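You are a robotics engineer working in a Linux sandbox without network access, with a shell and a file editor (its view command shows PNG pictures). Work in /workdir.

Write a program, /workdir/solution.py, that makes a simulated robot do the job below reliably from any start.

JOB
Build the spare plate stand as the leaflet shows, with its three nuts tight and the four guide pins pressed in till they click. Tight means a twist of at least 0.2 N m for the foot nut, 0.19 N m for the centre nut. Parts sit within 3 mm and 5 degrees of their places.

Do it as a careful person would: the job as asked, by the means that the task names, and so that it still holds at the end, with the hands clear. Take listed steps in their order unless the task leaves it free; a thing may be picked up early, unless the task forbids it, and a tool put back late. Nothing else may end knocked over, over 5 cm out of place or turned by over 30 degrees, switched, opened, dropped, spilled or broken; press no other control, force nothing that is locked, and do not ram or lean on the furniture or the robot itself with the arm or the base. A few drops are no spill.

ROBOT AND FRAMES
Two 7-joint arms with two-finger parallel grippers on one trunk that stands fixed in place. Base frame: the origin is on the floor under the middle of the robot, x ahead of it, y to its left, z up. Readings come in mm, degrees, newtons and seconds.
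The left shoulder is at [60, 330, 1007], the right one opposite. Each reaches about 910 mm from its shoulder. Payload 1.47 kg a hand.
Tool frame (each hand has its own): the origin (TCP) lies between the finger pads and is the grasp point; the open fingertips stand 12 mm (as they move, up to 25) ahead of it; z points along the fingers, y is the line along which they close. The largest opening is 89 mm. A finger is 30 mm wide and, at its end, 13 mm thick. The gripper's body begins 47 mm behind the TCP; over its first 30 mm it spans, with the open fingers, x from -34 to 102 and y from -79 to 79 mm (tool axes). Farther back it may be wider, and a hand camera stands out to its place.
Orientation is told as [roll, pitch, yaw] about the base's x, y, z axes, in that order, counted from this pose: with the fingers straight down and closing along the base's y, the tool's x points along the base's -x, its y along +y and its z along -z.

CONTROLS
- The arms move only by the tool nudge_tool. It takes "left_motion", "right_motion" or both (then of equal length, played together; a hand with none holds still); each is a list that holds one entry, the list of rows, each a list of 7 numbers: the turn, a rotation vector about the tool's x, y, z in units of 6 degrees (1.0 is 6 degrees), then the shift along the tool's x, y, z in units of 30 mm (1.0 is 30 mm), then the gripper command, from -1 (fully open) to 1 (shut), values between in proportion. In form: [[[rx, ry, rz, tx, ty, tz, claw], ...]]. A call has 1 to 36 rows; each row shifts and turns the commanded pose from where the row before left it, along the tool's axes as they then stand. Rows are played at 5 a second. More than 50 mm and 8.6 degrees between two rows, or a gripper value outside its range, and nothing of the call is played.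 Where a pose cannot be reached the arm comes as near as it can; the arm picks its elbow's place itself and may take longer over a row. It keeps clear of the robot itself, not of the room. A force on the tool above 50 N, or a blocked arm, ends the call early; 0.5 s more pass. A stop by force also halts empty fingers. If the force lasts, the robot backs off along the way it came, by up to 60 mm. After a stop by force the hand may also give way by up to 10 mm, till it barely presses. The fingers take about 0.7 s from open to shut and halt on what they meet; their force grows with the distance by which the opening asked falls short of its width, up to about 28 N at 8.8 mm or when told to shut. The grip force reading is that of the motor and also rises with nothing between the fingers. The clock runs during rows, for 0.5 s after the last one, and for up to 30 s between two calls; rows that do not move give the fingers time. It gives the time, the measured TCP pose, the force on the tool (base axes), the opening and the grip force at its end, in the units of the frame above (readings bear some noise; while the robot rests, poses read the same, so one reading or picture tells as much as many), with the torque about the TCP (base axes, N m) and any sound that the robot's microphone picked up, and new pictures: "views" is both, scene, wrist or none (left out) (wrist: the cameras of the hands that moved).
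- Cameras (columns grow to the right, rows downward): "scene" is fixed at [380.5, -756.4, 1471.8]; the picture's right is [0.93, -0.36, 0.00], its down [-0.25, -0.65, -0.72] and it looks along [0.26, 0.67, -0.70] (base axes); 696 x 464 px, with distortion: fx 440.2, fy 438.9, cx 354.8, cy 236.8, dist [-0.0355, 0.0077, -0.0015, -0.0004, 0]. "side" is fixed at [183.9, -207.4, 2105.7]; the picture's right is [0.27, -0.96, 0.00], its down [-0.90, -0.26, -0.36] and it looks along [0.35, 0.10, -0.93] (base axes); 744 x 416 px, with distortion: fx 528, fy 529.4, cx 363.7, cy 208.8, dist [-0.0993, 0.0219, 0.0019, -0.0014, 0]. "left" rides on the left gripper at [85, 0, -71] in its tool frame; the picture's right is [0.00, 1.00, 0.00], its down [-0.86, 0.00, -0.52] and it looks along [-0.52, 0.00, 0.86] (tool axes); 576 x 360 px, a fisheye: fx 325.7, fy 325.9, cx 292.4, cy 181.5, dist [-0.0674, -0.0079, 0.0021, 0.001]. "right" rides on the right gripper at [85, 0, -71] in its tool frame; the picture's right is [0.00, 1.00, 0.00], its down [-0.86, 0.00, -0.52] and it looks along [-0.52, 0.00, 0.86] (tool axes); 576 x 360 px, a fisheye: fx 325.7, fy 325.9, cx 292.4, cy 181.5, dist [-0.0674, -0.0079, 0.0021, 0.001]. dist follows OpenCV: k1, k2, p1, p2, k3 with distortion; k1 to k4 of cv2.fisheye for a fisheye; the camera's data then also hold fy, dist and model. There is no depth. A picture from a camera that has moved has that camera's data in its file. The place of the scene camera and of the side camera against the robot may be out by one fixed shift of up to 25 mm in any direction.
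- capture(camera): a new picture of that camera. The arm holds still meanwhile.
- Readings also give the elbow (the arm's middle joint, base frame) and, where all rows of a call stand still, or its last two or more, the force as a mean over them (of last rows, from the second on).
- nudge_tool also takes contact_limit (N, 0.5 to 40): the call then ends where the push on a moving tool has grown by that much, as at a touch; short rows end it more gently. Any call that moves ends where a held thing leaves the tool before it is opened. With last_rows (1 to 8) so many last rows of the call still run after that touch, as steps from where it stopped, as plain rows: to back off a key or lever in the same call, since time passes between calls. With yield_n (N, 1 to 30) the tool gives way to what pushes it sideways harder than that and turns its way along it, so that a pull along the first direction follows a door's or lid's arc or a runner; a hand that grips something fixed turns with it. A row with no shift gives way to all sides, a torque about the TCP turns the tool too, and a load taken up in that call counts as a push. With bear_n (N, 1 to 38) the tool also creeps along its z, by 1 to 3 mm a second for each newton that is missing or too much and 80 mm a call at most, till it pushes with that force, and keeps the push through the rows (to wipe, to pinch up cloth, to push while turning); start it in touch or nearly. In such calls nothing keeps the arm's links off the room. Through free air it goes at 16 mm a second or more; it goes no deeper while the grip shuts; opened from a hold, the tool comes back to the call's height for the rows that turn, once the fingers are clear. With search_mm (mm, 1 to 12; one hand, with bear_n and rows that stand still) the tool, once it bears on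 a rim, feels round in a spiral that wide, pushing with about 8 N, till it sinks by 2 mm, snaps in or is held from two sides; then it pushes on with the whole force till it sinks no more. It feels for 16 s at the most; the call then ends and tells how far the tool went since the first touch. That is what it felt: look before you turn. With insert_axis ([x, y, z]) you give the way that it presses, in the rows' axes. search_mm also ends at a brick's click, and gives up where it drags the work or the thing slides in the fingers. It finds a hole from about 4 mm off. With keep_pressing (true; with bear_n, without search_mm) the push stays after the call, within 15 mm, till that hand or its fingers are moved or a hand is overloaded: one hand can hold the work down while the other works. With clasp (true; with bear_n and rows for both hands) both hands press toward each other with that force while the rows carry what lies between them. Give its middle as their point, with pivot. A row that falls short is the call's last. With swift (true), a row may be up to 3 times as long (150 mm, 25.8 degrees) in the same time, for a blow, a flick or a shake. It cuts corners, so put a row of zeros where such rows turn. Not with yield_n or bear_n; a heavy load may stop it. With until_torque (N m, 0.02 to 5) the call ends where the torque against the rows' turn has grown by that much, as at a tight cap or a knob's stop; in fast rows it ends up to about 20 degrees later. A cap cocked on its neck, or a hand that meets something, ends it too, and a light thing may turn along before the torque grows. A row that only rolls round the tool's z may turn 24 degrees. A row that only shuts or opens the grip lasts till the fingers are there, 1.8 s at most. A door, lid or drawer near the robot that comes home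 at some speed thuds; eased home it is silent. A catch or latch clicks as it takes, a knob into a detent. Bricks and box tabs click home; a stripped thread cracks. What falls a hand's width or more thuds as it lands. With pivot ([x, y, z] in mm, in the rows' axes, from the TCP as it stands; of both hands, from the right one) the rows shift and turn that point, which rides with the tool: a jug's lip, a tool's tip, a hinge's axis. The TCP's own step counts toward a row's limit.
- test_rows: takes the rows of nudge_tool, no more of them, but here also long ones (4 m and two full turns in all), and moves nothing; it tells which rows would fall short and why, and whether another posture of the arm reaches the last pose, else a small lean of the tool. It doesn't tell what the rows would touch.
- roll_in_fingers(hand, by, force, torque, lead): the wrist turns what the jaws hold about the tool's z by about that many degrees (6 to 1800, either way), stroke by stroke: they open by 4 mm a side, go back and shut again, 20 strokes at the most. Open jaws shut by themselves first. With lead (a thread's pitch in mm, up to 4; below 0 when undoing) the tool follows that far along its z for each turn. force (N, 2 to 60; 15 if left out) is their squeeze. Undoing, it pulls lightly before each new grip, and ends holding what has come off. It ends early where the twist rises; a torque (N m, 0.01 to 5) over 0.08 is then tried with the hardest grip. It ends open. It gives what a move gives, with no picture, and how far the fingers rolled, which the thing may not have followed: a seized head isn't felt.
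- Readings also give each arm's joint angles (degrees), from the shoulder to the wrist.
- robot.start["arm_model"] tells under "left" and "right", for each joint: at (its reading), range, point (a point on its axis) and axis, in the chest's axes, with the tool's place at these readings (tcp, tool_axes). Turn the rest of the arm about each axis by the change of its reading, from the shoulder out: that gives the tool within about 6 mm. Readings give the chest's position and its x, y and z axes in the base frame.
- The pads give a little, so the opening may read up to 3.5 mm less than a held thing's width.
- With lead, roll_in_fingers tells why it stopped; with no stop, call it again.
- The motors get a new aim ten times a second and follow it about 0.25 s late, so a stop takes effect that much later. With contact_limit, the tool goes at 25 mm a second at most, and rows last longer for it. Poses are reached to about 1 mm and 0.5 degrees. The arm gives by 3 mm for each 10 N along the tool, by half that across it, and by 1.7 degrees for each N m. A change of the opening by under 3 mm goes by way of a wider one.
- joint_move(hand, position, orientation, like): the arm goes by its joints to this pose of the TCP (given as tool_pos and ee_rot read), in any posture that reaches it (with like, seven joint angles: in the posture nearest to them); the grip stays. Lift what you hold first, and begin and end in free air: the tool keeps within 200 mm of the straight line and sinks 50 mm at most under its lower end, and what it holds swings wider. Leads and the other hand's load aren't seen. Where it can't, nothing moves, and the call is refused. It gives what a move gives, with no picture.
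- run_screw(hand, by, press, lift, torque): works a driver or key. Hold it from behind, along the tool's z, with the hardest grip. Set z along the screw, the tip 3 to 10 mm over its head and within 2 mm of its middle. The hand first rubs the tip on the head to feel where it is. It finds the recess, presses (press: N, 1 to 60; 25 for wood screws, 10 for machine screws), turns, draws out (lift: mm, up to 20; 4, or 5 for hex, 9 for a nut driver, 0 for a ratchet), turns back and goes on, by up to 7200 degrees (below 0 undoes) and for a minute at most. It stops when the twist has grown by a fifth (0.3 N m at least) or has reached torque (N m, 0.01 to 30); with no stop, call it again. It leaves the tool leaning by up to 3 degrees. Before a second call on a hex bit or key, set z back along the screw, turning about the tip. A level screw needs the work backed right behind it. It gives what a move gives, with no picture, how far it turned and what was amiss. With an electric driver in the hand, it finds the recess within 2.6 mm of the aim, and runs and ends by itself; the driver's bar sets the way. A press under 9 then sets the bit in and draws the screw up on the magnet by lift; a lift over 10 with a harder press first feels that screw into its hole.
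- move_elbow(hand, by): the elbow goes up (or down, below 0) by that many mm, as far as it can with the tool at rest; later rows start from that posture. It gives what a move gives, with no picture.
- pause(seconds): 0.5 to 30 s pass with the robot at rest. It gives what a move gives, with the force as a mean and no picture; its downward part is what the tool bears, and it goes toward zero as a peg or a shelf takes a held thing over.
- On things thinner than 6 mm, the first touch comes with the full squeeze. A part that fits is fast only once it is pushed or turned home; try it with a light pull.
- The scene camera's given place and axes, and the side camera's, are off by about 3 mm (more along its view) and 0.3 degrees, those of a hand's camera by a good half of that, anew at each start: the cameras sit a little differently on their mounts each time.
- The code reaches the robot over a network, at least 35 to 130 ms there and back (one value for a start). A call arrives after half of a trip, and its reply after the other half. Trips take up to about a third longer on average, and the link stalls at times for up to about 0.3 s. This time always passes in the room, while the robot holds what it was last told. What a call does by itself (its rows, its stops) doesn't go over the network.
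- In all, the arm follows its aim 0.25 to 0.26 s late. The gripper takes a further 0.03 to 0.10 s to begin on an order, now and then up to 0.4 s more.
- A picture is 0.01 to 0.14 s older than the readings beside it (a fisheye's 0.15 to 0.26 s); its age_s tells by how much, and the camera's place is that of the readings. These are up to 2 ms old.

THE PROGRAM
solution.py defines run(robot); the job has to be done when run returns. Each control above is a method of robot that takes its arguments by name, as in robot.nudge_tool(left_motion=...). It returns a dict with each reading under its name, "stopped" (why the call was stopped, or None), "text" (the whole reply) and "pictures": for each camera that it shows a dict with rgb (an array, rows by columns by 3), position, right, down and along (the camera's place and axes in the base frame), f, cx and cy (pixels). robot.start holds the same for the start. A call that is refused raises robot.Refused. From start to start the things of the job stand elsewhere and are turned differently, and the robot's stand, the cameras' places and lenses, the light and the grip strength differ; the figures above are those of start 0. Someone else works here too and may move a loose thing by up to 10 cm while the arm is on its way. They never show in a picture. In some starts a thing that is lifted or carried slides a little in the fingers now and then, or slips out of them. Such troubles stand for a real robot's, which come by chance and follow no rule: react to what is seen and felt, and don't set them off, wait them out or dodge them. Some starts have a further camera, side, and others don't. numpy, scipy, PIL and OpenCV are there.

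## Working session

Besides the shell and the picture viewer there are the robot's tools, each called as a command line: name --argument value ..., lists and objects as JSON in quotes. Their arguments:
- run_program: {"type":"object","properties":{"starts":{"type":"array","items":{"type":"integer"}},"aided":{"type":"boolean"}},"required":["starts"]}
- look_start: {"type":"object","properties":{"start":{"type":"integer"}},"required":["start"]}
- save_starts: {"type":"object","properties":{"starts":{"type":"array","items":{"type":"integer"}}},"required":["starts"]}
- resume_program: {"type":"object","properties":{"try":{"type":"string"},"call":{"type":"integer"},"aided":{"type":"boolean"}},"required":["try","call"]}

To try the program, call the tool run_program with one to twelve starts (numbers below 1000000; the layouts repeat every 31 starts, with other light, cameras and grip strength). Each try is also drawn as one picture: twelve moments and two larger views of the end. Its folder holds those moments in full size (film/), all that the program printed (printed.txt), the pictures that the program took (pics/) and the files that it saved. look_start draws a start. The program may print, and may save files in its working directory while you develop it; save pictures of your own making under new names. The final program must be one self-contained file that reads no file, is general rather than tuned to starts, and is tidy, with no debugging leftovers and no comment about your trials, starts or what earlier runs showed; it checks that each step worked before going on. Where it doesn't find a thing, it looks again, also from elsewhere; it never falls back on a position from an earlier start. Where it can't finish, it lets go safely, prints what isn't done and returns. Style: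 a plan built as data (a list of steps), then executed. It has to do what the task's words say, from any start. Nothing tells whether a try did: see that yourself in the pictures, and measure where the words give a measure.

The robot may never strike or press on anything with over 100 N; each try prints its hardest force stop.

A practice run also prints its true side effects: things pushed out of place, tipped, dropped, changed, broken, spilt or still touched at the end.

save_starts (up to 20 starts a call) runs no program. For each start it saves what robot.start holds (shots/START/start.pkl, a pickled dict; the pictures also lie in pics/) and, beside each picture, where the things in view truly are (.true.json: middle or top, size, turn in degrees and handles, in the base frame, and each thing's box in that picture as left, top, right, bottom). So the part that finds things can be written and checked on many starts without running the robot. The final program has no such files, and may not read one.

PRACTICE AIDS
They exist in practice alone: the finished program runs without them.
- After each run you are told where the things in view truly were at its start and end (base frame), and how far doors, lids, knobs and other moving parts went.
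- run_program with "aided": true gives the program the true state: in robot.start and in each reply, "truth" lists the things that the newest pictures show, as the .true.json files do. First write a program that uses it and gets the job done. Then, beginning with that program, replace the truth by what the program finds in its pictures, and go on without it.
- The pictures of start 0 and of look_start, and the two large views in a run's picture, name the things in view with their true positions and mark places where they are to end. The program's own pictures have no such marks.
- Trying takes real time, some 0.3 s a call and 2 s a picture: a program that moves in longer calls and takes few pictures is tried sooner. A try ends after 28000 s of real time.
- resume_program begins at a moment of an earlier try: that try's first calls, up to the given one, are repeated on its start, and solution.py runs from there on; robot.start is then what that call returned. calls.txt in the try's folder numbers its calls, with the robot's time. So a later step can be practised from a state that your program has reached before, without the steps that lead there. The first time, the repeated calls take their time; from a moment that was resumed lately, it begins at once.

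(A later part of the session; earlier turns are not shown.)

```bash
cd /workdir; cat dev/src/g_job.py
```

```text
# ---------------------------------------------------------------- the work

@dataclass(eq=False)
class Seat:
    """A part's place on its parent, the height above that at which the two meet, and that at which it rests when set down."""
    kind: Kind
    parent: Kind
    place: tuple
    entry: float
    proud: float = 0.0
    torque: float = 0.0


HIGH_LOOKOUTS = ((620, 330), (620, -330), (560, 100), (560, -100), (700, 450), (700, -450))
LOOKOUTS = {"left": ((60, 340), (170, 220), (150, 20), (20, 130)), "right": ((20, -450), (0, -280), (110, -130))}
STILL, SLIDING = (0.3, 0.5, 0.5, 0.3, 0.3, 0.7), (0.3, 0.5, 4, 0.3, 0.3, 0.7)
TILTING, TURNING = (0.3, 0.5, 0.5, 0.3, 3, 0.7), (3, 0.5, 3, 0.5, 4, 1)
# How a load may have moved in the fingers. Each group is tried only if the fit so far falls that much short of the usual.
SLIPS = (
    (0, [((0, 0, 0, 0, 0, 0), STILL)]),
    (0.03, [((0, 0, -fall, 0, pitch, 0), freedom) for fall in (0, 5)
            for pitch, freedom in ((0, SLIDING), (0, TILTING), (0, TURNING), (8, TURNING), (-8, TURNING))]),
    (0.15, [((0, 0, -fall, 0, 0, 0), SLIDING) for fall in range(10, 51, 5)]),
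    (0.15, [((ahead, 0, -fall, 0, pitch, 0), TURNING) for pitch in (0, 8, -8, 16, -16, 26, -26, 40, -40)
            for ahead, fall in ((0, 0), (0, -5), (0, 7), (4, 2), (-4, 2))]),
)
SCATTER = ((0, 0), (0, 0), (1.5, 0), (-1.5, 0), (0, 1.5), (0, -1.5))
STROKE_LIFT = 3.0
ATTEMPTS = 8


class Job:
    def __init__(self, robot):
        self.arms = {hand: Arm(robot, hand) for hand in HANDS}
        self.arm, self.bench = self.arms["left"], Bench()
        self.seated, self.fast, self.stand_is_lost = {}, set(), False
        self.load = self.move = self.origin = self.grasp = self.usual_grasp = self.usual_support = None

    # ---- getting about

    def use(self, hand):
        if self.arm.hand != hand:
            self.park()
        self.arm = self.arms[hand]
        if self.arm.swivel >= 90:
            self.unwind()
        return self.arm

    def high_pose(self, x, y):
        place = np.array([x, y * side_of(self.arm.hand), 1120])
        return tool(place, outward(self.arm.hand, place))

    def park(self):
        self.travel(self.high_pose(280, 620), OPEN)

    def unwind(self):
        """Brings an arm that has twisted itself back to its usual posture, high above the table."""
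        with contextlib.suppress(Trouble):
            self.travel(self.high_pose(520, 450), OPEN)
        self.arm.swing(self.high_pose(520, 450))

    def travel(self, pose, opening=0.0):
        """Takes the hand to a pose by a clear path, changing its opening only once it is under way."""
        arm, riding = self.arm, fingers(self.arm.width)
        riding += self.load.kind.solids.at(inv(self.grasp)) if self.load else fingers(opening)
        path = route(arm.hand, arm.pose, pose, riding, self.bench.obstacles(self.load), self.load and self.bench.pits())
        early = min(2, len(path) - 1)
        arm.follow(path, [arm.opening] * early + [opening] * (len(path) - early))
        arm.raise_elbow()

    def look_from(self, hand, pose):
        """A view from that pose, or from higher up if there is no room for the hand."""
        poses = np.array(within_reach(hand, [raised(pose, by) for by in (0, 50, 100, 150, 200)]))
        room = room_around(hand, poses, fingers(OPEN), self.bench.obstacles()).min(axis=1)
        self.use(hand)
        self.travel(poses[np.argmax(room.clip(max=15))], OPEN)
        return self.arm.look()

    def close_views(self, place):
        """Three views of whatever is on the table at a place."""
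        place = np.append(place[:2], self.bench.top_near(place))
        hand = min(HANDS, key=lambda hand: norm(place - shoulder(hand)) - 80 * (hand == self.arm.hand))
        return [self.look_from(hand, camera_pose(place, 290, outward(hand, place) + turn, pitch))
                for turn, pitch in ((60, 12), (0, 31), (-60, 12))]

    # ---- finding things

    @property
    def base(self):
        return self.bench.all(BASE)[0]

    def lookout(self, offset):
        return camera_pose(self.base.place + (*offset, 0), 400)

    def find_base(self):
        views = []
        for x, y in HIGH_LOOKOUTS:
            hand, pose = "left" if y > 0 else "right", camera_pose((x, y, TABLE), 540)
            if len(views) < 2:
                self.arm = self.arms[hand]
                self.arm.swing(pose)
                views.append(self.arm.look())
            else:
                views.append(self.look_from(hand, pose))
            if len(views) > 1:
                self.bench = Bench()
                self.bench.measure_room(views)
                if self.bench.discover(views, [BASE]):
                    return
        raise Trouble("the base is nowhere to be seen")

    def survey(self):
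        """Looks over the whole table, checks each arm and its camera against the base, and finds all things."""
        views, base = [], self.base
        for hand, offsets in LOOKOUTS.items():
            side = side_of(hand)
            poses = [self.lookout(offset) for offset in offsets]
            poses += [camera_pose(base.place + (0, 30 * side, 13), 280, 180 + turn * side, pitch)
                      for turn, pitch in ((0, 5), (90, 15), (-90, 15))]
            own = [self.look_from(hand, pose) for pose in poses]
            mount, pose, support = calibrate(base.pose, own, Solids())
            if support < 0.5:
                self.stand_is_lost = True
                raise Trouble(f"the {hand} camera does not show the base clearly")
            base.pose = base.pose if views else pose
            self.arm.mount, self.arm.offset = mount, self.arm.offset + base.place - pose[:3, 3]
            for view in own:
                view.mount, view.given = mount, shifted(view.given, base.place - pose[:3, 3])
            views += own
        self.bench.discover(views, (COLUMN, CARRIER, SLIDE, HOLDER, REST, RAIL, FOOT_NUT, PIN, CENTRE_NUT))

    def examine(self, kind, place, seat=None):
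        """Looks closely at a place for a missing part, which may also have come to sit in the seat."""
        views = self.close_views(place)
        if not (seat and seat.kind is kind and self.confirm(seat, views, 0.72)):
            self.bench.discover(views, [kind], place, enough=1.9)

    def search(self, seat=None):
        """Looks again for any part whose place is not known: first where it was last seen, then all round."""
        bench, views = self.bench, []
        for kind in bench.missing(PARTS):
            if kind in bench.last_seen:
                self.examine(kind, bench.last_seen.pop(kind), seat)
        places = [(hand, self.lookout(offset)) for hand, offsets in LOOKOUTS.items() for offset in offsets]
        for hand, pose in sorted(places, key=lambda place: (place[0] != self.arm.hand, norm(place[1] - self.arm.pose))):
            if not bench.missing(PARTS):
                return
            views.append(self.look_from(hand, pose))
            bench.review(views[-1])
            for thing in bench.discover(views, bench.missing(PARTS)) if len(views) > 1 else ():
                bench.forget(thing)
                self.examine(thing.kind.upright, thing.place, seat)

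    def sight_stand(self, view, piece=None):
        """Brings the stand's place up to date from a view: first as a whole, then by the piece that matters, if it shows well."""
        seen = self.bench.track_stand([view])
        note("stand", *DEV["stand"])
        if not seen:
            self.stand_is_lost = True
            raise Trouble("the stand is not where it was")
        if piece and len(outline(piece.kind, piece.pose, view, self.bench.solids(piece))[0]) > 30:
            pose, support = refine(piece.kind, piece.pose, [view], self.bench.solids(piece), (1, 1, 0.2, 0.05, 0.05, 1), CLOSE)
            if support > 0.6:
                self.bench.move_stand(piece, pose)

    # ---- picking up

    def still_there(self, thing, view):
        """Fits a part afresh to a view, and tells whether it lies as the plan took it to."""
        pose, support = self.bench.fit(thing, [view], 1.2)
        if support < 0.85:
            pose, support = max((pose, support), self.bench.fit(thing, [view], 6), key=lambda fit: fit[1] + 0.1 * (fit[0] is pose))
        if support < 0.5:
            self.bench.forget(thing)
            return False
        shift, thing.pose = thing.distance_from(pose), pose
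        return not self.bench.turn_over(thing, view) and shift < 4

    def approach(self, move):
        """Brings the open hand round the part. Returns False if things are no longer as the plan took them to be."""
        thing, arm = move.thing, self.use(move.hand)
        self.travel(raised(thing.pose @ move.held, HOVER), move.grip.opening)
        view = arm.look()
        if self.bench.review(view) or not self.still_there(thing, view):
            return False
        for height in (HOVER / 2, 4):
            if arm.feel(raised(thing.pose @ move.held, height), 8):
                self.bench.forget(thing)
                raise Trouble(f"the hand met something on its way down to the {thing.kind.name}")
        if not self.still_there(thing, arm.look()):
            arm.go(raised(arm.pose, HOVER))
            return False
        arm.settle(thing.pose @ move.held, 1.0)
        return True

    def take(self, move):
        """Shuts the hand on the part, sees how it sits between the fingers and lifts it a little."""
        thing, arm = move.thing, self.arm
        arm.grip(0)
        if thing.kind in FLAT_RAILS and 0.9 < abs(arm.width - move.grip.width) < 3 and abs(arm.width - 17) < 2:
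            thing.kind = RAIL if arm.width > 17 else RAIL_ON_SIDE
            raise Trouble("the rail's width shows that it lies another way up")
        view = arm.look()
        miss = inv(move.held) @ inv(thing.pose) @ arm.pose
        guess = arm.pose @ inv(move.held @ frame(miss[:3, 3] * (1, 0, 1), pitch=math.degrees(math.asin(miss[0, 2]))))
        freedom = (1.5, 0.5, 1 if thing.is_propped else 0.3, 0.3, 0.7, 0 if thing.kind.is_round else 1)
        thing.pose, support = refine(thing.kind, guess, [view], self.bench.solids(thing), freedom, WIDE, self.pivot())
        if support < 0.5 or not -3.5 < arm.width - move.grip.width < 2.5:
            self.bench.forget(thing)
            raise Trouble(f"the fingers did not get a proper hold of the {thing.kind.name}")
        self.load, self.origin, self.usual_support = thing, thing.pose, support
        self.grasp = self.usual_grasp = inv(thing.pose) @ arm.pose
        arm.go(raised(arm.pose, 25), 12)

    def pivot(self):
        """The level frame between the finger pads, about whose y axis a held part may turn."""
        return frame(apply(self.arm.pose, (0, 0, 15)), tool_angles(self.arm.pose)[0])

    def see_load(self, view):
        """Finds how the load sits in the hand, where it may have slid down or turned. Returns whether it could."""
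        thing, pivot, expected = self.load, self.pivot(), self.arm.pose @ inv(self.usual_grasp)
        kind, others, region = thing.kind, self.bench.solids(thing), view.covered_by(thing.kind.solids.at(expected), 20)
        best_score = best_support = -np.inf
        for shortfall, trials in SLIPS:
            for change, freedom in trials if best_support < self.usual_support - shortfall else ():
                pose, support = refine(kind, pivot @ twist(change) @ inv(pivot) @ expected, [view], others, freedom, WIDE, pivot)
                shift = apply(pose - expected, (0, 0, kind.height / 2))
                doubt = 0.05 * norm(shift * (1, 1, 0.3 if shift[2] < 0 else 1)) + 0.025 * turn_between(pose, expected)
                score = support + view.overlap(kind, pose, region) - min(doubt, 0.35)
                if score > best_score:
                    best_score, best_support, thing.pose = score, support, pose
        DEV["support"] = best_support
        if best_support < 0.45 or self.arm.width < self.move.grip.width - 4:
            return False
        self.grasp = inv(thing.pose) @ self.arm.pose
        if thing.distance_from(expected) > 2:
            self.usual_grasp = self.grasp
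        return True

    # ---- setting down

    def withdraw(self):
        """Rises until the fingertips are above whatever stands between them, as far as the arm reaches."""
        pose = self.arm.pose
        self.rise(np.clip(self.bench.top_near(pose[:3, 3]) + 40 - pose[2, 3], 30, 110))

    def rise(self, height, step=20.0):
        arm = self.arm
        while height > 30 and Posture(arm.hand, raised(arm.pose, height)).stretch[0] > FULL_STRETCH:
            height -= 10
        arm.go(raised(arm.pose, height), step)

    def let_go(self):
        """Opens the hand and rises. Returns what it held."""
        arm, thing = self.arm, self.load
        arm.ease()
        thing.pose, self.load = arm.pose @ inv(self.grasp), None
        arm.grip(self.move.grip.opening)
        self.withdraw()
        return thing

    def set_down(self, goal, is_tipped=False):
        """Lowers the load until it touches and lets go. If it has swung round in the fingers, it is lowered as it hangs."""
        arm = self.arm

        def has_swung():
            return turn_between(self.grasp, self.move.held) > 20

        def over(height):
            return raised(goal, height) @ (self.move.held if has_swung() else self.grasp)

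        self.travel(over(90 if has_swung() else 45))
        self.see_load(arm.look())
        if arm.width < EMPTY:
            raise Trouble(f"the {self.load.kind.name} is no longer in the hand")
        arm.feel(over(22), 8) or arm.feel(over(8), 8) or arm.feel(over(-12 if has_swung() else -5), 4, 4)
        thing = self.let_go()
        if is_tipped:
            goal = max(goal @ symmetries(thing.kind) @ tipping(thing.kind), key=lambda pose: pose[2, 2])
            thing.kind, goal[2, 3] = thing.kind.becomes, TABLE
        thing.pose = goal
        self.still_there(thing, arm.look())

    def set_in(self, seat):
        """Lines the load up with its seat by sight and lowers it by feel, trying a little aside if it meets the rim."""
        arm, thing, parent, clicks = self.arm, self.load, self.parent_of(seat), self.arm.clicks
        inside = inv(parent.pose) @ self.move.goal

        def over(height, offset=(0, 0)):
            return shifted(parent.pose @ inside, self.pivot()[:3, :3] @ (*offset, height)) @ self.grasp

        def height():
            return (arm.pose @ inv(self.grasp) - parent.pose @ inside)[2, 3]

        def take_aim():
            view = arm.look()
            if not self.see_load(view):
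                raise Trouble(f"the {thing.kind.name} has slipped in the hand")
            self.sight_stand(view, parent)

        self.fast.discard(seat)
        self.travel(over(seat.entry + 22))
        take_aim()
        for offset in SCATTER:
            arm.go(over(seat.entry + 9))
            take_aim()
            arm.settle(over(seat.entry + 4, offset), 0.6, inv(self.grasp)[:3, 3])
            arm.feel(over(max(seat.entry - 7, seat.proud - 2), offset), 4, 3)
            note("height", height())
            self.sink(seat, height)
            for force, highest in ((16, 10), (24, 6.5)) if thing.kind is PIN else ():
                if arm.clicks == clicks and height() < highest:
                    arm.bear(force)
                    note("pressed", force, height(), arm.clicks - clicks)
                if arm.clicks > clicks:
                    self.fast.add(seat)
            if seat in self.fast or thing.kind is not PIN and height() < seat.proud + 3:
                self.bench.forget(self.let_go())
                if not self.confirm(seat, [arm.look()]):
                    raise Trouble(f"the {thing.kind.name} is not seen in its place")
                return
            arm.ease()
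            arm.go(raised(arm.pose, max(seat.entry + 9 - height(), 3)), 10)
        self.stand_is_lost = True
        raise Trouble(f"the {thing.kind.name} does not go into its place")

    def sink(self, seat, height):
        """Lowers the load for as long as it makes way, giving way a little sideways wherever it catches."""
        arm, before, start = self.arm, np.inf, self.arm.pose
        while seat.proud + 1.5 < height() < before - 0.5 and norm((arm.pose - start)[:2, 3]) < 5:
            before = height()
            if before < seat.entry - 3:
                arm.feel(raised(arm.pose, seat.proud - 3 - before), 9)
                note("height feel", height())
            if height() > seat.proud + 1.5:
                arm.bear(7)
                note("height bear", height())

    def confirm(self, seat, views, least_support=0.5):
        """Checks by sight whether a part sits in a seat, and notes it if so. A pin that has not clicked counts as loose."""
        thing = Thing(seat.kind, raised(self.place_of(seat), 0 if seat in self.fast else seat.proud))
        pose, support = refine(thing.kind, thing.pose, views, self.bench.solids(), (1, 1, 0.5, 0.3, 0.3, 1), CLOSE)
        shares = [self.bench.share(thing, view, thing.kind.colours) for view in views]
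        note("confirm", thing.kind.name, float(support), thing.distance_from(pose), np.array(shares))
        if support < least_support or thing.distance_from(pose) > 3 or any(share < 0.3 for share in shares):
            return False
        thing.pose = frame((*pose[:2, 3], thing.place[2]), heading(pose[:3, 0]))
        self.bench.things.append(thing)
        if thing.kind is not PIN or seat in self.fast:
            thing.loose, self.seated[seat] = False, thing
        return True

    def carry_out(self, move, seat=None):
        self.move = move
        if not self.approach(move):
            return
        if move.purpose == "twist":
            self.arm.grip(0)
            self.arm.grip(move.grip.opening)
            self.withdraw()
            self.bench.forget(move.thing)
            return
        self.take(move)
        if move.purpose == "fit":
            self.set_in(seat)
        else:
            self.set_down(move.goal, move.purpose == "tip")

    # ---- after trouble

    def recover(self):
        """Gets the hand free and clear, putting back what it still holds, and makes the planner try another grip."""
        arm, thing = self.arm, self.load
        arm.ease()
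        if self.move:
            self.move.grip.cost += 1
        if thing:
            arm.grip(0)
            thing.pose = arm.pose @ inv(self.grasp)
        if thing and arm.width >= EMPTY:
            rises = np.arange(15, 91, 15)
            room = thing.kind.solids.gaps(np.array([raised(thing.pose, by) for by in rises]), self.bench.solids(thing))
            self.rise(rises[np.argmax(room.min(axis=1).clip(max=5))], 12)
            self.set_down(self.origin)
        else:
            if arm.opening == 0 and arm.width >= EMPTY:
                arm.grip(min(arm.width + 10, OPEN))
            self.load = None
            if thing:
                note("DROP", thing.kind.name, six(thing.pose))
                self.bench.forget(thing)
            with contextlib.suppress(Trouble):
                self.rise(np.clip(TABLE + 300 - arm.pose[2, 3], 0, HOVER))
            if arm.swivel > 45:
                self.unwind()
        if self.stand_is_lost:
            self.stand_is_lost = not self.bench.find_stand([self.look_from(arm.hand, self.lookout((0, y))) for y in (80, -80)])

    def attempt(self, title, action, *details):
        """Carries out one step of the plan, again and again if there is trouble. Returns whether it is done."""
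        for attempt in range(ATTEMPTS):
            try:
                if attempt:
                    self.recover()
                action(self, *details)
                return True
            except Trouble as trouble:
                print(f"{title}: {trouble}")
        return False

    def give_up(self):
        """Leaves nothing in the hand and takes it away."""
        def set_down_here():
            if self.load:
                self.arm.feel(raised(self.arm.pose, TABLE - self.arm.pose[2, 3]), 5)
                self.let_go()

        for action in (self.recover, set_down_here, self.park):
            try:
                action()
            except Trouble as trouble:
                print(f"giving up: {trouble}")

    # ---- the steps

    def parent_of(self, seat):
        return self.bench.all(seat.parent)[0]

    def place_of(self, seat):
        return self.parent_of(seat).pose @ frame(seat.place)

    def fit(self, seat):
        """Brings a part into a seat, by way of whatever moves that takes."""
        for _ in range(16):
            if seat not in self.seated:
                self.search(seat)
            if seat in self.seated:
                return
            move = plan_move(self.bench, self.bench.all(seat.kind, loose=True), self.place_of(seat), seat.entry + 20)
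            if move is None:
                for thing in self.bench.all(seat.kind, loose=True):
                    self.bench.forget(thing)
                raise Trouble(f"no {seat.kind.name} is within reach")
            self.carry_out(move, seat)
        raise Trouble(f"the {seat.kind.name} is still not in its place")

    def make_room(self, *seats):
        """Moves aside a part that stands where the hand must swing to turn these nuts."""
        def roomy():
            strokes = [plan_strokes(self.bench, seat.kind, self.place_of(seat), self.seated.get(seat)) for seat in seats]
            return all(stroke and stroke.first - stroke.last > 45 for stroke in strokes)

        for _ in range(4):
            self.search()
            move = not roomy() and plan_clearing(self.bench, [self.place_of(seat)[:3, 3] for seat in seats], roomy)
            if not move:
                return
            self.carry_out(move)

    def fetch(self, *kinds):
        """Brings nearer those parts of these kinds that the finished stand would put out of reach."""
        for _ in range(5):
            self.search()
            moves = (plan_fetching(self.bench, thing) for kind in kinds for thing in self.bench.all(kind, loose=True))
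            move = next(filter(None, moves), None)
            if not move:
                return
            self.carry_out(move)

    def tighten(self, seat):
        """Turns a nut down stroke by stroke. Once it resists, goes on in small steps until the twist reads high enough."""
        self.make_room(seat)
        nut = self.seated[seat]
        plan = plan_strokes(self.bench, seat.kind, self.place_of(seat), nut)
        if plan is None:
            raise Trouble(f"there is no room to turn the {seat.kind.name}")
        arm, opening = self.use(plan.hand), plan.grip.opening
        note("strokes", plan.hand, tool_angles(plan.grip.pose)[1], plan.first, plan.last, plan.entry)

        def sweep(start, end):
            return [frame(self.place_of(seat)[:3, 3] + (0, 0, STROKE_LIFT), yaw) @ plan.grip.pose
                    for yaw in np.linspace(start, end, math.ceil(abs(start - end) / 8) + 1)]

        self.travel(raised(sweep(plan.entry, plan.first)[0], 25), opening)
        self.sight_stand(arm.look(), self.parent_of(seat))
        stroke, axis = sweep(plan.first, plan.last), self.place_of(seat)[:3, 3]
        if arm.feel(sweep(plan.entry, plan.first)[0], 8):
            raise Trouble(f"the hand met something on its way down to the {seat.kind.name}")
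        arm.follow(sweep(plan.entry, plan.first))
        turns, resists, firm = 0.0, False, 0
        while firm < 3:
            if turns > seat.proud + 4:
                raise Trouble(f"the {seat.kind.name} does not get tight")
            start = None
            if resists:
                twists = self.turn_in_steps(axis, min(plan.first - plan.last, 60))
                note("twists", turns, np.array(twists))
                firm, resists = firm + sum(twist > seat.torque + 0.02 for twist in twists), max(twists) > 0.15
            else:
                stopped = arm.play(stroke[:1] + stroke, [opening] + [0] * len(stroke), until_torque=0.22)
                resists, start = stopped or arm.torque_about(axis) > 0.12 or turns > seat.proud + 1, None if stopped else stroke[-1]
            here = plan.first + wrap(tool_angles(arm.pose)[0] - plan.first)
            turns += max(plan.first - here, 10) / 360
            back = [arm.pose if start is None else start] + sweep(here, plan.first if firm < 3 else plan.entry)[1:]
            arm.follow(back, [opening] * len(back), start)
        self.withdraw()
        view, nut.pose = arm.look(), self.place_of(seat)
        self.sight_stand(view)
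        pose, support = refine(nut.kind, raised(nut.pose, 2), [view], self.bench.solids(nut), (1, 1, 3, 0, 0, 0), WIDE)
        if support > 0.6 and pose[2, 3] - nut.place[2] > seat.proud - 1.5:
            raise Trouble(f"the {seat.kind.name} is stiff but not down on its seat")
        self.fast.add(seat)

    def turn_in_steps(self, axis, angle):
        """Grips a nut and turns it 5 degrees at a time, giving way to sideways force. Returns the twist after each step."""
        arm, twists = self.arm, []
        arm.grip(0)
        for _ in range(round(angle / 5)):
            arm.follow([shifted(turned(arm.pose, axis, -5), arm.force * GIVE)])
            twists.append(arm.torque_about(axis))
        return twists

    def inspect(self, *seats):
        """Looks at the finished stand and fits again whichever of these parts is out of its place."""
        views = self.close_views(self.base.place)
        self.sight_stand(views[1], self.parent_of(seats[0]))
        for seat in seats:
            if seat in self.seated:
                self.bench.forget(self.seated.pop(seat))
                self.confirm(seat, views)
            self.fit(seat)


COLUMN_SEAT = Seat(COLUMN, BASE, (0, 0, 13), 21)
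FOOT_NUT_SEATS = [Seat(FOOT_NUT, BASE, (x, y, 19), 15, 6, 0.2) for x, y in pair(78)]
SLIDE_SEAT = Seat(SLIDE, COLUMN, (0, 0, 81), 55)
CARRIER_SEAT = Seat(CARRIER, SLIDE, (0, 0, 68), 23)
CENTRE_NUT_SEAT = Seat(CENTRE_NUT, SLIDE, (0, 0, 78), 13, 6.5, 0.19)
RAIL_SEATS = [Seat(RAIL, CARRIER, (0, y, 10), 7) for y in (31.5, -31.5)]
PIN_SEATS = [Seat(PIN, CARRIER, (x, y, 2), 8, 4) for x, y in corners(62, 50)]

PLAN = [
    ("find the base", Job.find_base),
    ("find the parts", Job.survey),
    ("set the column on the base", Job.fit, COLUMN_SEAT),
    ("make room for the foot nuts", Job.make_room, *FOOT_NUT_SEATS),
    ("put on the first foot nut", Job.fit, FOOT_NUT_SEATS[0]),
    ("tighten the first foot nut", Job.tighten, FOOT_NUT_SEATS[0]),
    ("put on the second foot nut", Job.fit, FOOT_NUT_SEATS[1]),
    ("tighten the second foot nut", Job.tighten, FOOT_NUT_SEATS[1]),
    ("put the slide in the column", Job.fit, SLIDE_SEAT),
    ("bring far parts nearer", Job.fetch, CENTRE_NUT, RAIL, PIN),
    ("lay the carrier on the slide", Job.fit, CARRIER_SEAT),
    ("put on the centre nut", Job.fit, CENTRE_NUT_SEAT),
    ("tighten the centre nut", Job.tighten, CENTRE_NUT_SEAT),
    *((f"lay rail {number}", Job.fit, seat) for number, seat in enumerate(RAIL_SEATS, 1)),
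    *((f"press in guide pin {number}", Job.fit, seat) for number, seat in enumerate(PIN_SEATS, 1)),
    ("check the rails and pins", Job.inspect, *RAIL_SEATS, *PIN_SEATS),
    ("take the hands away", Job.park),
]


def run(robot):
    job = Job(robot)
    for number, step in enumerate(PLAN):
        if not job.attempt(*step):
            job.give_up()
            print("Not done:", ", ".join(title for title, *_ in PLAN[number:]))
            return
    print("The stand is built.")
```

```bash
cd /workdir; cat dev/src/d_arm.py dev/src/e_bench.py
```

```text
# ---------------------------------------------------------------- the arms

FINGERS_DOWN = np.diag([-1.0, 1.0, -1.0, 1.0])
OPEN, EMPTY = 89.0, 3.0
CAMERA, CAMERA_AXIS = np.array([85.0, 0.0, -71.0]), np.array([-0.515, 0.0, 0.857])
PALM = (block((-32, 32), (-53, 53), (-47, -150)) + block((-9, 9), (-86, 86), (-45, -90)) + block((-58, -32), (-18, 18), (-78, -117))
        + block((70, 110), (-16, 16), (-62, -99)) + block((32, 80), (-10, 10), (-85, -135)) + rod(84, (-150, -290))).grown(3)
UPPER_ARM, FOREARM, ELBOW_BENDS, WRIST_BACK, WRIST_OFFSET, LINK_RADIUS = 297.7, 351.2, (10.16, 12.75), 247.0, 76.0, 55.0
FULL_STRETCH = 640.0
GIVE = np.array([0.2, 0.2, 0.3])


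def tool(place, yaw=0.0, pitch=0.0, roll=0.0):
    return frame(place, yaw, pitch, roll) @ FINGERS_DOWN


def tool_angles(pose):
    """Yaw, pitch and roll of a tool pose."""
    return Rotation.from_matrix((pose @ FINGERS_DOWN)[:3, :3]).as_euler("ZYX", degrees=True)


def fingertip(opening):
    """How far the fingertips stand ahead of the TCP."""
    return float(np.interp(opening, (0, 13, 26, 45, 67, 89), (24.3, 25.3, 25.0, 23.5, 19.5, 12.5)))


def fingers(opening):
    tip, inner = fingertip(opening), opening / 2
    return union(block((-half, half), (side * inner, side * (inner + thick)), zs) for side in (1, -1)
                 for half, thick, zs in ((15, 13, (tip, tip - 34)), (15, 21, (tip - 34, tip - 46)), (13, 32, (tip - 46, -50))))


def camera_pose(target, distance, yaw=180.0, pitch=31.0):
    """The tool pose at which its camera looks at a target from a distance; straight down unless told otherwise."""
    return tool(target, yaw, pitch) @ frame(-CAMERA - distance * CAMERA_AXIS)


def side_of(hand):
    return 1 if hand == "left" else -1


def shoulder(hand):
    return np.array([60.0, 330.0 * side_of(hand), 1007.0])


def outward(hand, place):
    """The tool's yaw at which the last joint is in the middle of its range."""
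    return 180 + heading(place - shoulder(hand))


class Posture:
    """How an arm stands, elbow up, for each of a list of tool poses."""

    def __init__(self, hand, poses):
        poses = np.reshape(poses, (-1, 4, 4))
        across, along = poses[:, :3, 0], poses[:, :3, 2]
        hub = poses[:, :3, 3] - WRIST_BACK * along - shoulder(hand)
        forearm = np.column_stack([hub[:, :2], -0.5 * norm(hub[:, :2], axis=1)])

        def dot(a, b):
            return (a * b).sum(axis=1)

        def square_to_tool(vector):
            return vector - dot(vector, along)[:, None] * along

        def pointing(rise):
            return np.column_stack([np.cos(rise) * np.cos(bearing), np.cos(rise) * np.sin(bearing), np.sin(rise)])

        ahead = square_to_tool(hub * (1, 1, 0))
        ahead /= norm(ahead, axis=1, keepdims=True)
        for _ in range(8):
            offset = square_to_tool(forearm)
            offset += np.maximum(0.3 - dot(offset, ahead), 0)[:, None] * ahead
            offset /= norm(offset, axis=1, keepdims=True)
            wrist = hub - WRIST_OFFSET * offset
            self.stretch = norm(wrist, axis=1)
            span = np.clip(self.stretch, 60, UPPER_ARM + FOREARM - 0.01)
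            bearing, rise = np.arctan2(wrist[:, 1], wrist[:, 0]), np.arcsin(wrist[:, 2] / self.stretch)
            upper = np.arccos((UPPER_ARM ** 2 + span ** 2 - FOREARM ** 2) / (2 * UPPER_ARM * span))
            lower = np.arccos((FOREARM ** 2 + span ** 2 - UPPER_ARM ** 2) / (2 * FOREARM * span))
            forearm = pointing(rise - lower - math.radians(ELBOW_BENDS[1]))
        level, hinge, sign = np.cross((0, 0, 1), pointing(0 * rise)), np.cross(offset, along), -side_of(hand)
        self.joints = np.degrees(np.column_stack([
            sign * bearing, np.pi / 2 - rise - upper, 0 * rise, upper + lower,
            sign * np.arctan2(dot(np.cross(level, hinge), forearm), dot(level, hinge)), np.arctan2(dot(forearm, offset), dot(forearm, along)),
            sign * np.arctan2(dot(np.cross(offset, across), along), dot(offset, across))]))
        self.joints += (0, -ELBOW_BENDS[0], 0, sum(ELBOW_BENDS), 0, 0, 0)
        self.links = shoulder(hand) + wrist[:, None] - np.array([0, 60, 120])[:, None] * forearm[:, None]

    @property
    def strain(self):
        """How near the arm is to its limits: 0 at ease, infinite beyond them."""
        _, _, _, elbow, roll, bend, spin = self.joints.T
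        used = np.array([(self.stretch - 600) / (FULL_STRETCH - 600), (elbow - 145) / 20, (np.abs(roll) - 60) / 50,
                         (35 - bend) / 55, (bend - 125) / 25, (np.abs(spin) - 100) / 50]).clip(0)
        return np.where(used.max(axis=0) > 1, np.inf, (used ** 2).sum(axis=0) + np.abs(spin) / 400)


def within_reach(hand, poses):
    """The poses, each drawn toward the shoulder as far as the arm needs."""
    poses = np.array(poses)
    for _ in range(4):
        inward = (shoulder(hand) - poses[:, :3, 3]) * (1, 1, 0)
        excess = np.maximum(Posture(hand, poses).stretch - FULL_STRETCH + 0.5, 0)
        poses[:, :3, 3] += inward * (1.05 * excess / norm(inward, axis=1))[:, None]
    return list(poses)


def line(hand, start, end, step=40.0, turn=7.5):
    """Poses along the straight way from one pose to another, never winding the wrist through its limit."""
    first, last = tool_angles(start), tool_angles(end)
    for angles, pose in ((first, start), (last, end)):
        middle = outward(hand, pose[:3, 3])
        angles[0] = middle + wrap(angles[0] - middle)
    way = end[:3, 3] - start[:3, 3]
    count = max(1, math.ceil(max(norm(way) / step, norm(last - first) / turn)))
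    return [tool(start[:3, 3] + way * t, *(first + (last - first) * t)) for t in np.arange(1, count + 1) / count]


class Arm:
    def __init__(self, robot, hand):
        self.robot, self.hand, self.reply = robot, hand, robot.start
        self.opening, self.mount, self.offset = OPEN, np.eye(4), np.zeros(3)
        self.clicks = 0

    def call(self, control, **arguments):
        try:
            self.reply = getattr(self.robot, control)(**arguments)
        except self.robot.Refused as refusal:
            raise Trouble(f"a move of the {self.hand} arm was refused: {refusal}") from None
        self.clicks += any(sound in self.reply["text"].partition("heard:")[2] for sound in ("snap", "click"))

    def read(self, name):
        return np.array(self.reply[f"{self.hand}_{name}"], float)

    @property
    def pose(self):
        return tool(self.read("tool_pos") + self.offset, *self.read("ee_rot")[::-1])

    @property
    def width(self):
        return float(self.read("gripper_width"))

    @property
    def force(self):
        return self.read("ft_force")

    @property
    def swivel(self):
        """How far the upper arm has turned about itself, away from the posture with the elbow on top."""
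        return abs(self.read("joint angles")[2])

    def torque_about(self, point):
        """The torque on the tool about the vertical through a point, in N m."""
        return self.read("torque")[2] + np.cross(self.pose[:3, 3] - point, self.force)[2] / 1000

    def play(self, poses, openings=None, start=None, **options):
        """Moves through the poses, from the measured one unless told another start. Returns why it was stopped, if it was."""
        openings = openings or [self.opening] * len(poses)
        rows, last = [], self.pose if start is None else start
        lead = line(self.hand, last, poses[0], 45, 8.2)[:-1]
        for pose, opening in zip(lead + list(poses), openings[:1] * len(lead) + openings):
            change, last = inv(last) @ pose, pose
            turn = Rotation.from_matrix(change[:3, :3]).as_rotvec(degrees=True)
            rows.append(np.round([*turn / 6, *change[:3, 3] / 30, np.clip(1 - 2 * opening / OPEN, -1, 1)], 6).tolist())
        for first in range(0, len(rows), 36):
            self.call("nudge_tool", **{f"{self.hand}_motion": [rows[first:first + 36]]}, **options)
            if self.reply["stopped"]:
                break
        self.opening = openings[-1]
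        if "left the tool" in (self.reply["stopped"] or ""):
            raise Trouble(f"the part slipped out of the {self.hand} hand")
        if "out of reach" in self.reply["text"] and not self.reply["stopped"] and norm((last - self.pose)[:3, 3]) > 15:
            raise Trouble(f"the {self.hand} arm falls short of where it should go")
        return self.reply["stopped"]

    def follow(self, poses, openings=None, start=None):
        stopped = self.play(poses, openings, start)
        if stopped:
            raise Trouble(f"the {self.hand} arm was {stopped}")

    def go(self, pose, step=20.0):
        self.follow(line(self.hand, self.pose, pose, step))

    def feel(self, pose, limit, step=15.0):
        """Goes straight toward a pose until the tool meets that much resistance. Returns whether it did."""
        return bool(self.play(line(self.hand, self.pose, pose, step), contact_limit=limit))

    def bear(self, force):
        """Pushes straight down with that force for a moment, giving way sideways."""
        self.play([self.pose] * 8, bear_n=force, yield_n=1, insert_axis=(-self.pose[2, :3]).round(4).tolist())

    def ease(self):
        """Gives way to what pushes on the tool, so that nothing is left under strain."""
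        if norm(self.force) > 2.5:
            self.play([shifted(self.pose, self.force * GIVE)])

    def settle(self, pose, tolerance, point=(0, 0, 0)):
        """Goes to a pose nearby, and again while a point that rides with the tool reads too far off."""
        for _ in range(3):
            if norm((apply(pose, point) - apply(self.pose, point)) * (1, 1, 0.6)) > tolerance or turn_between(pose, self.pose) > 1:
                self.go(pose)

    def grip(self, opening):
        self.play([self.pose], [opening])

    def wait(self, seconds=0.5):
        self.call("pause", seconds=seconds)

    def raise_elbow(self):
        if 30 < self.swivel < 90:
            self.call("move_elbow", hand=self.hand, by=150)

    def swing(self, pose):
        """Goes to a pose through free air by the joints, ending with the elbow up."""
        self.call("joint_move", hand=self.hand, position=pose[:3, 3].tolist(), orientation=tool_angles(pose)[::-1].tolist(),
                  like=Posture(self.hand, pose).joints[0].tolist())

    def look(self):
        self.wait()
        picture = self.robot.capture(camera=self.hand)["pictures"][self.hand]
        return View(picture, fingers(self.width).grown(1.5).at(self.pose), self.mount, self.offset)


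# ---------------------------------------------------------------- what is where

@dataclass(eq=False)
class Bench:
    """The model of the table and of all things on it."""
    things: list = field(default_factory=list)
    last_seen: dict = field(default_factory=dict)
    room: Solids = block((200, 1500), (-1500, 1500), (TABLE - 100, TABLE))
    xs: tuple = (200.0, 1150.0)
    ys: tuple = (-850.0, 850.0)

    def all(self, kind, loose=None):
        return [thing for thing in self.things if thing.kind.upright is kind and loose in (None, thing.loose)]

    @property
    def pieces(self):
        """The base and what has been built on it."""
        return [thing for thing in self.things if thing.kind in (BASE, *PARTS) and not thing.loose]

    def missing(self, kinds):
        return [kind for kind in kinds if len(self.all(kind)) < kind.count]

    def forget(self, thing):
        self.things.remove(thing)
        self.last_seen[thing.kind.upright] = np.append(thing.place[:2], TABLE)

    def solids(self, *but):
        return union(thing.solids for thing in self.things if thing not in but)

    def obstacles(self, *but):
        """The room and all things but those named, the loose ones with a margin round them."""
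        return self.room + union(thing.solids.grown(2.0 * (thing.loose and thing.kind is not REST))
                                 for thing in self.things if thing not in but)

    def pits(self):
        """The places above which a part that slipped would be lost: round the table's edge, and the column's open top."""
        (near, _), (right, left), heights = self.xs, self.ys, (0, 2000)
        found = (block((0, near + 40), (-1500, 1500), heights) + block((0, 1500), (-1500, right + 40), heights)
                 + block((0, 1500), (left - 40, 1500), heights))
        return found if self.all(SLIDE, loose=False) else found + union(
            slab(110, 80, heights).at(column.pose) for column in self.all(COLUMN, loose=False))

    def top_near(self, place):
        """The height of the highest thing within 50 mm of the vertical through a place."""
        points = union(thing.solids for thing in self.things if norm((thing.place - place)[:2]) < thing.kind.radius + 50).skin(8)
        return points[norm(points[:, :2] - place[:2], axis=1) < 50, 2].max(initial=TABLE)

    def measure_room(self, views):
        """Finds the table's edges, the wall behind it and the leaflet's sloping board."""
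        chart = Chart(views, self.xs, self.ys)
        table = cv2.morphologyEx(np.uint8(chart.share(0, ("table",))[0] > 0.3), cv2.MORPH_OPEN, np.ones((3, 3)))
        _, regions, stats, _ = cv2.connectedComponentsWithStats(table)
        cells = chart.grid[regions == 1 + stats[1:, cv2.CC_STAT_AREA].argmax()]
        self.xs, self.ys = (tuple(np.percentile(cells[:, axis], (0.2, 99.8))) for axis in (0, 1))
        self.room += block((self.xs[1], self.xs[1] + 200), (-1500, 1500), (0, 2000))
        self.discover(views, [LEAFLET], threshold=1.1)
        for leaflet in self.all(LEAFLET):
            facing = leaflet.pose @ frame(yaw=0 if leaflet.pose[0, 1] > 0 else 180)
            self.things.append(Thing(LEAFLET_BOARD, facing, loose=False))

    def discover(self, views, kinds, around=None, threshold=1.42, enough=1.7):
        """Looks in the views for the missing things of these kinds, all over the table or near a point. Returns those found."""
        xs, ys = (self.xs[0] - 30, self.xs[1] + 30), (self.ys[0] - 30, self.ys[1] + 30)
        if around is not None:
            xs, ys = ((min(max(low, at - 240), high - 240), max(min(high, at + 240), low + 240)) for (low, high), at in zip((xs, ys), around))
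        chart, known = Chart(views, xs, ys), len(self.things)
        for thing in self.things:
            chart.leave_out(thing)
        for kind in kinds:
            while self.missing([kind]) and (thing := self.best_match(chart, kind, threshold, enough)):
                self.things.append(thing)
                chart.leave_out(thing)
        return self.things[known:]

    def ways_to_lie(self, part, views):
        """The kinds and heights as which a part may turn up, each with the doubt that is due to it. One view can tell only the usual."""
        usual = 8 if part is CARRIER else 0
        yield part, usual, 0
        if part in PARTS and len(views) > 1:
            for lift in (0, 8, 18, 175) if self.all(SLIDE, loose=False) else (0, 8, 18):
                for kind in (part, *FALLEN):
                    if kind.upright is part and (kind, lift) != (part, usual):
                        yield kind, lift, 0.1 if lift else 0.02

    def best_match(self, chart, part, threshold, enough):
        """The thing of this kind that best explains colours and edges, or None if no score passes the threshold."""
        best = None
        for kind, lift, doubt in self.ways_to_lie(part, chart.views):
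            for match, pose in chart.candidates(kind, lift):
                for shift in (0, 7, -7) if kind.turns == 1 and match > 0.8 else (0,):
                    if match > 0.6 and match + 1 - doubt > threshold and not (best and threshold > enough):
                        thing = Thing(kind, pose @ frame((shift, 0, 0)), loose=part not in (BASE, LEAFLET))
                        thing.pose, support = self.fit(thing, chart.views, 8)
                        if match + support - doubt > threshold and self.could_lie(thing):
                            best, threshold = thing, match + support - doubt
            if best and threshold > enough - doubt:
                break
        return best

    def could_lie(self, thing):
        """Whether a thing could lie like this, neither inside anything nor in mid-air."""
        solids, skin = self.solids(), apply(thing.pose, thing.kind.skin)
        is_borne = not thing.is_propped or thing.kind is CARRIER or solids.distance(skin).min() < 5
        return is_borne and skin[:, 2].min() > TABLE - 4 and np.mean(solids.distance(apply(thing.pose, thing.kind.core)) < 0) < 0.15

    def move_stand(self, thing, pose):
        """Takes a new sighting of one piece of the stand for a move of all of it."""
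        change = frame(pose[:3, 3] * (1, 1, 0), heading(pose[:3, 0])) @ inv(frame(thing.place * (1, 1, 0), heading(thing.pose[:3, 0])))
        for piece in self.pieces:
            piece.pose = change @ piece.pose
        thing.pose = pose

    def track_stand(self, views):
        """Follows the stand, as a whole, if it has been pushed a little. Returns False if the views should show it and don't."""
        pieces, pose = self.pieces, self.all(BASE)[0].pose
        stand = Thing(Kind("stand", (), *(union(getattr(piece.kind, part).at(inv(pose) @ piece.pose) for piece in pieces)
                                          for part in ("solids", "holes", "faint")), bevel=BASE.bevel), pose)
        others = self.solids(*pieces)
        if sum(len(outline(stand.kind, pose, view, others)[0]) for view in views) < 30:
            DEV["stand"] = "hidden",
            return True
        found, support = refine(stand.kind, pose, views, others, (2, 2, 0.2, 0.05, 0.05, 1), CLOSE)
        for shift in itertools.product((0, 8, -8), (0, 8, -8), (0,)) if support < 0.55 else ():
            trial = refine(stand.kind, pose @ frame(shift), views, others, (6, 6, 0.2, 0.05, 0.05, 4), WIDE)
            if trial[1] > max(support + 0.05, 0.65):
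                found, support = trial
        DEV["stand"] = support, six(inv(pose) @ found)
        if support > 0.45:
            self.move_stand(stand, found)
        return support > 0.45

    def find_stand(self, views):
        """Finds the stand again by its base after it has been moved. Returns whether it could."""
        base, blank = self.all(BASE)[0], Bench()
        for found in blank.discover(views, [BASE], base.place, threshold=1.1):
            self.move_stand(base, min(found.pose, found.pose @ frame(yaw=180), key=lambda pose: turn_between(pose, base.pose)))
        return self.track_stand(views)

    def fit(self, thing, views, slack):
        """The pose of a thing on the table that best meets the views, and how well they confirm it."""
        lean = slack / 2 * thing.is_propped
        freedom = (slack, slack, lean, lean, lean, 0 if thing.kind.is_round else slack)
        distance = min(norm(view.pose[:3, 3] - thing.place) for view in views)
        first = np.clip(slack * 325 / distance, 6, 14)
        return refine(thing.kind, thing.pose, views, self.solids(thing), freedom, (first, first * 0.6, 3, 2, 2))

    def share(self, thing, view, colours):
        """The share of a thing's upper faces at which a view shows one of the colours; nan if it shows too little of them."""
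        points = apply(thing.pose, thing.kind.skin)
        solids = thing.solids
        points = points[(solids.distance(points + (0, 0, 1)) > 0.7) & (solids.distance(points - (0, 0, 1)) <= 0.01)]
        seen = view.shows(points + (0, 0, 0.5), self.solids(thing) + solids)
        if seen.sum() < max(4, 0.3 * len(points)):
            return np.nan
        columns, rows = np.round(view.project(points[seen])).astype(int).T
        return has_colour(view.labels[rows, columns], colours).mean()

    def shows_holes(self, rail, view):
        """Whether a rail that was taken for upright shows the holes of its underside on top."""
        for end in (1, -1):
            points = apply(rail.pose, [(end * x, y, RAIL.height + 0.5) for x, y in ((54, 0), (46, 0), (48, 5), (48, -5))])
            if view.shows(points, self.solids()).all():
                hole, *around = view.sample(view.project(points)[None])[0].sum(axis=1)
                if hole < 0.8 * min(around):
                    return True
        return False

    def shows_wrong_face(self, nut, view):
        """Whether a nut shows another face than expected. Only its top has a brass ring round the hole."""
        pose, circle = nut.pose @ nut.kind.posture, np.array([frame(yaw=yaw)[:3, 0] for yaw in range(0, 360, 15)])
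        eye = apply(inv(pose), view.pose[:3, 3])
        top_shows = eye[2] > 0
        middle = np.array([0, 0, nut.kind.upright.height + 0.2 if top_shows else -0.2])
        points = apply(pose, middle + np.array([4.5 * circle, 8 * circle]))
        if abs(eye[2]) < 0.45 * norm(eye) or not view.shows(points[0], self.solids(nut)).all():
            return False
        colours = 2 * np.log(view.sample(view.project(points)))
        ring, face = np.median(colours[..., ::2] - colours[..., 1:2], axis=1)
        return (norm(ring - face) > 0.08) != top_shows

    def turn_over(self, thing, view):
        """Turns a rail or a nut over in the model if the view shows that it lies the other way. Returns whether it did."""
        if not (thing.kind is RAIL and self.shows_holes(thing, view) or thing.kind.upright in NUTS and self.shows_wrong_face(thing, view)):
            return False
        if thing.kind in OTHER_WAY_UP:
            thing.kind = OTHER_WAY_UP[thing.kind]
        else:
            thing.pose = thing.pose @ frame(yaw=180)
        return True

    def review(self, view):
        """Forgets the loose things that the view shows to have left their places, and looks for them nearby."""
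        gone = [thing for thing in self.things
                if thing.loose and norm(thing.place - view.pose[:3, 3]) < 520 and self.share(thing, view, ("table",)) > 0.55]
        for thing in gone:
            self.forget(thing)
        for thing in gone:
            self.discover([view], [thing.kind.upright], thing.place, threshold=1.7)
        return gone
```

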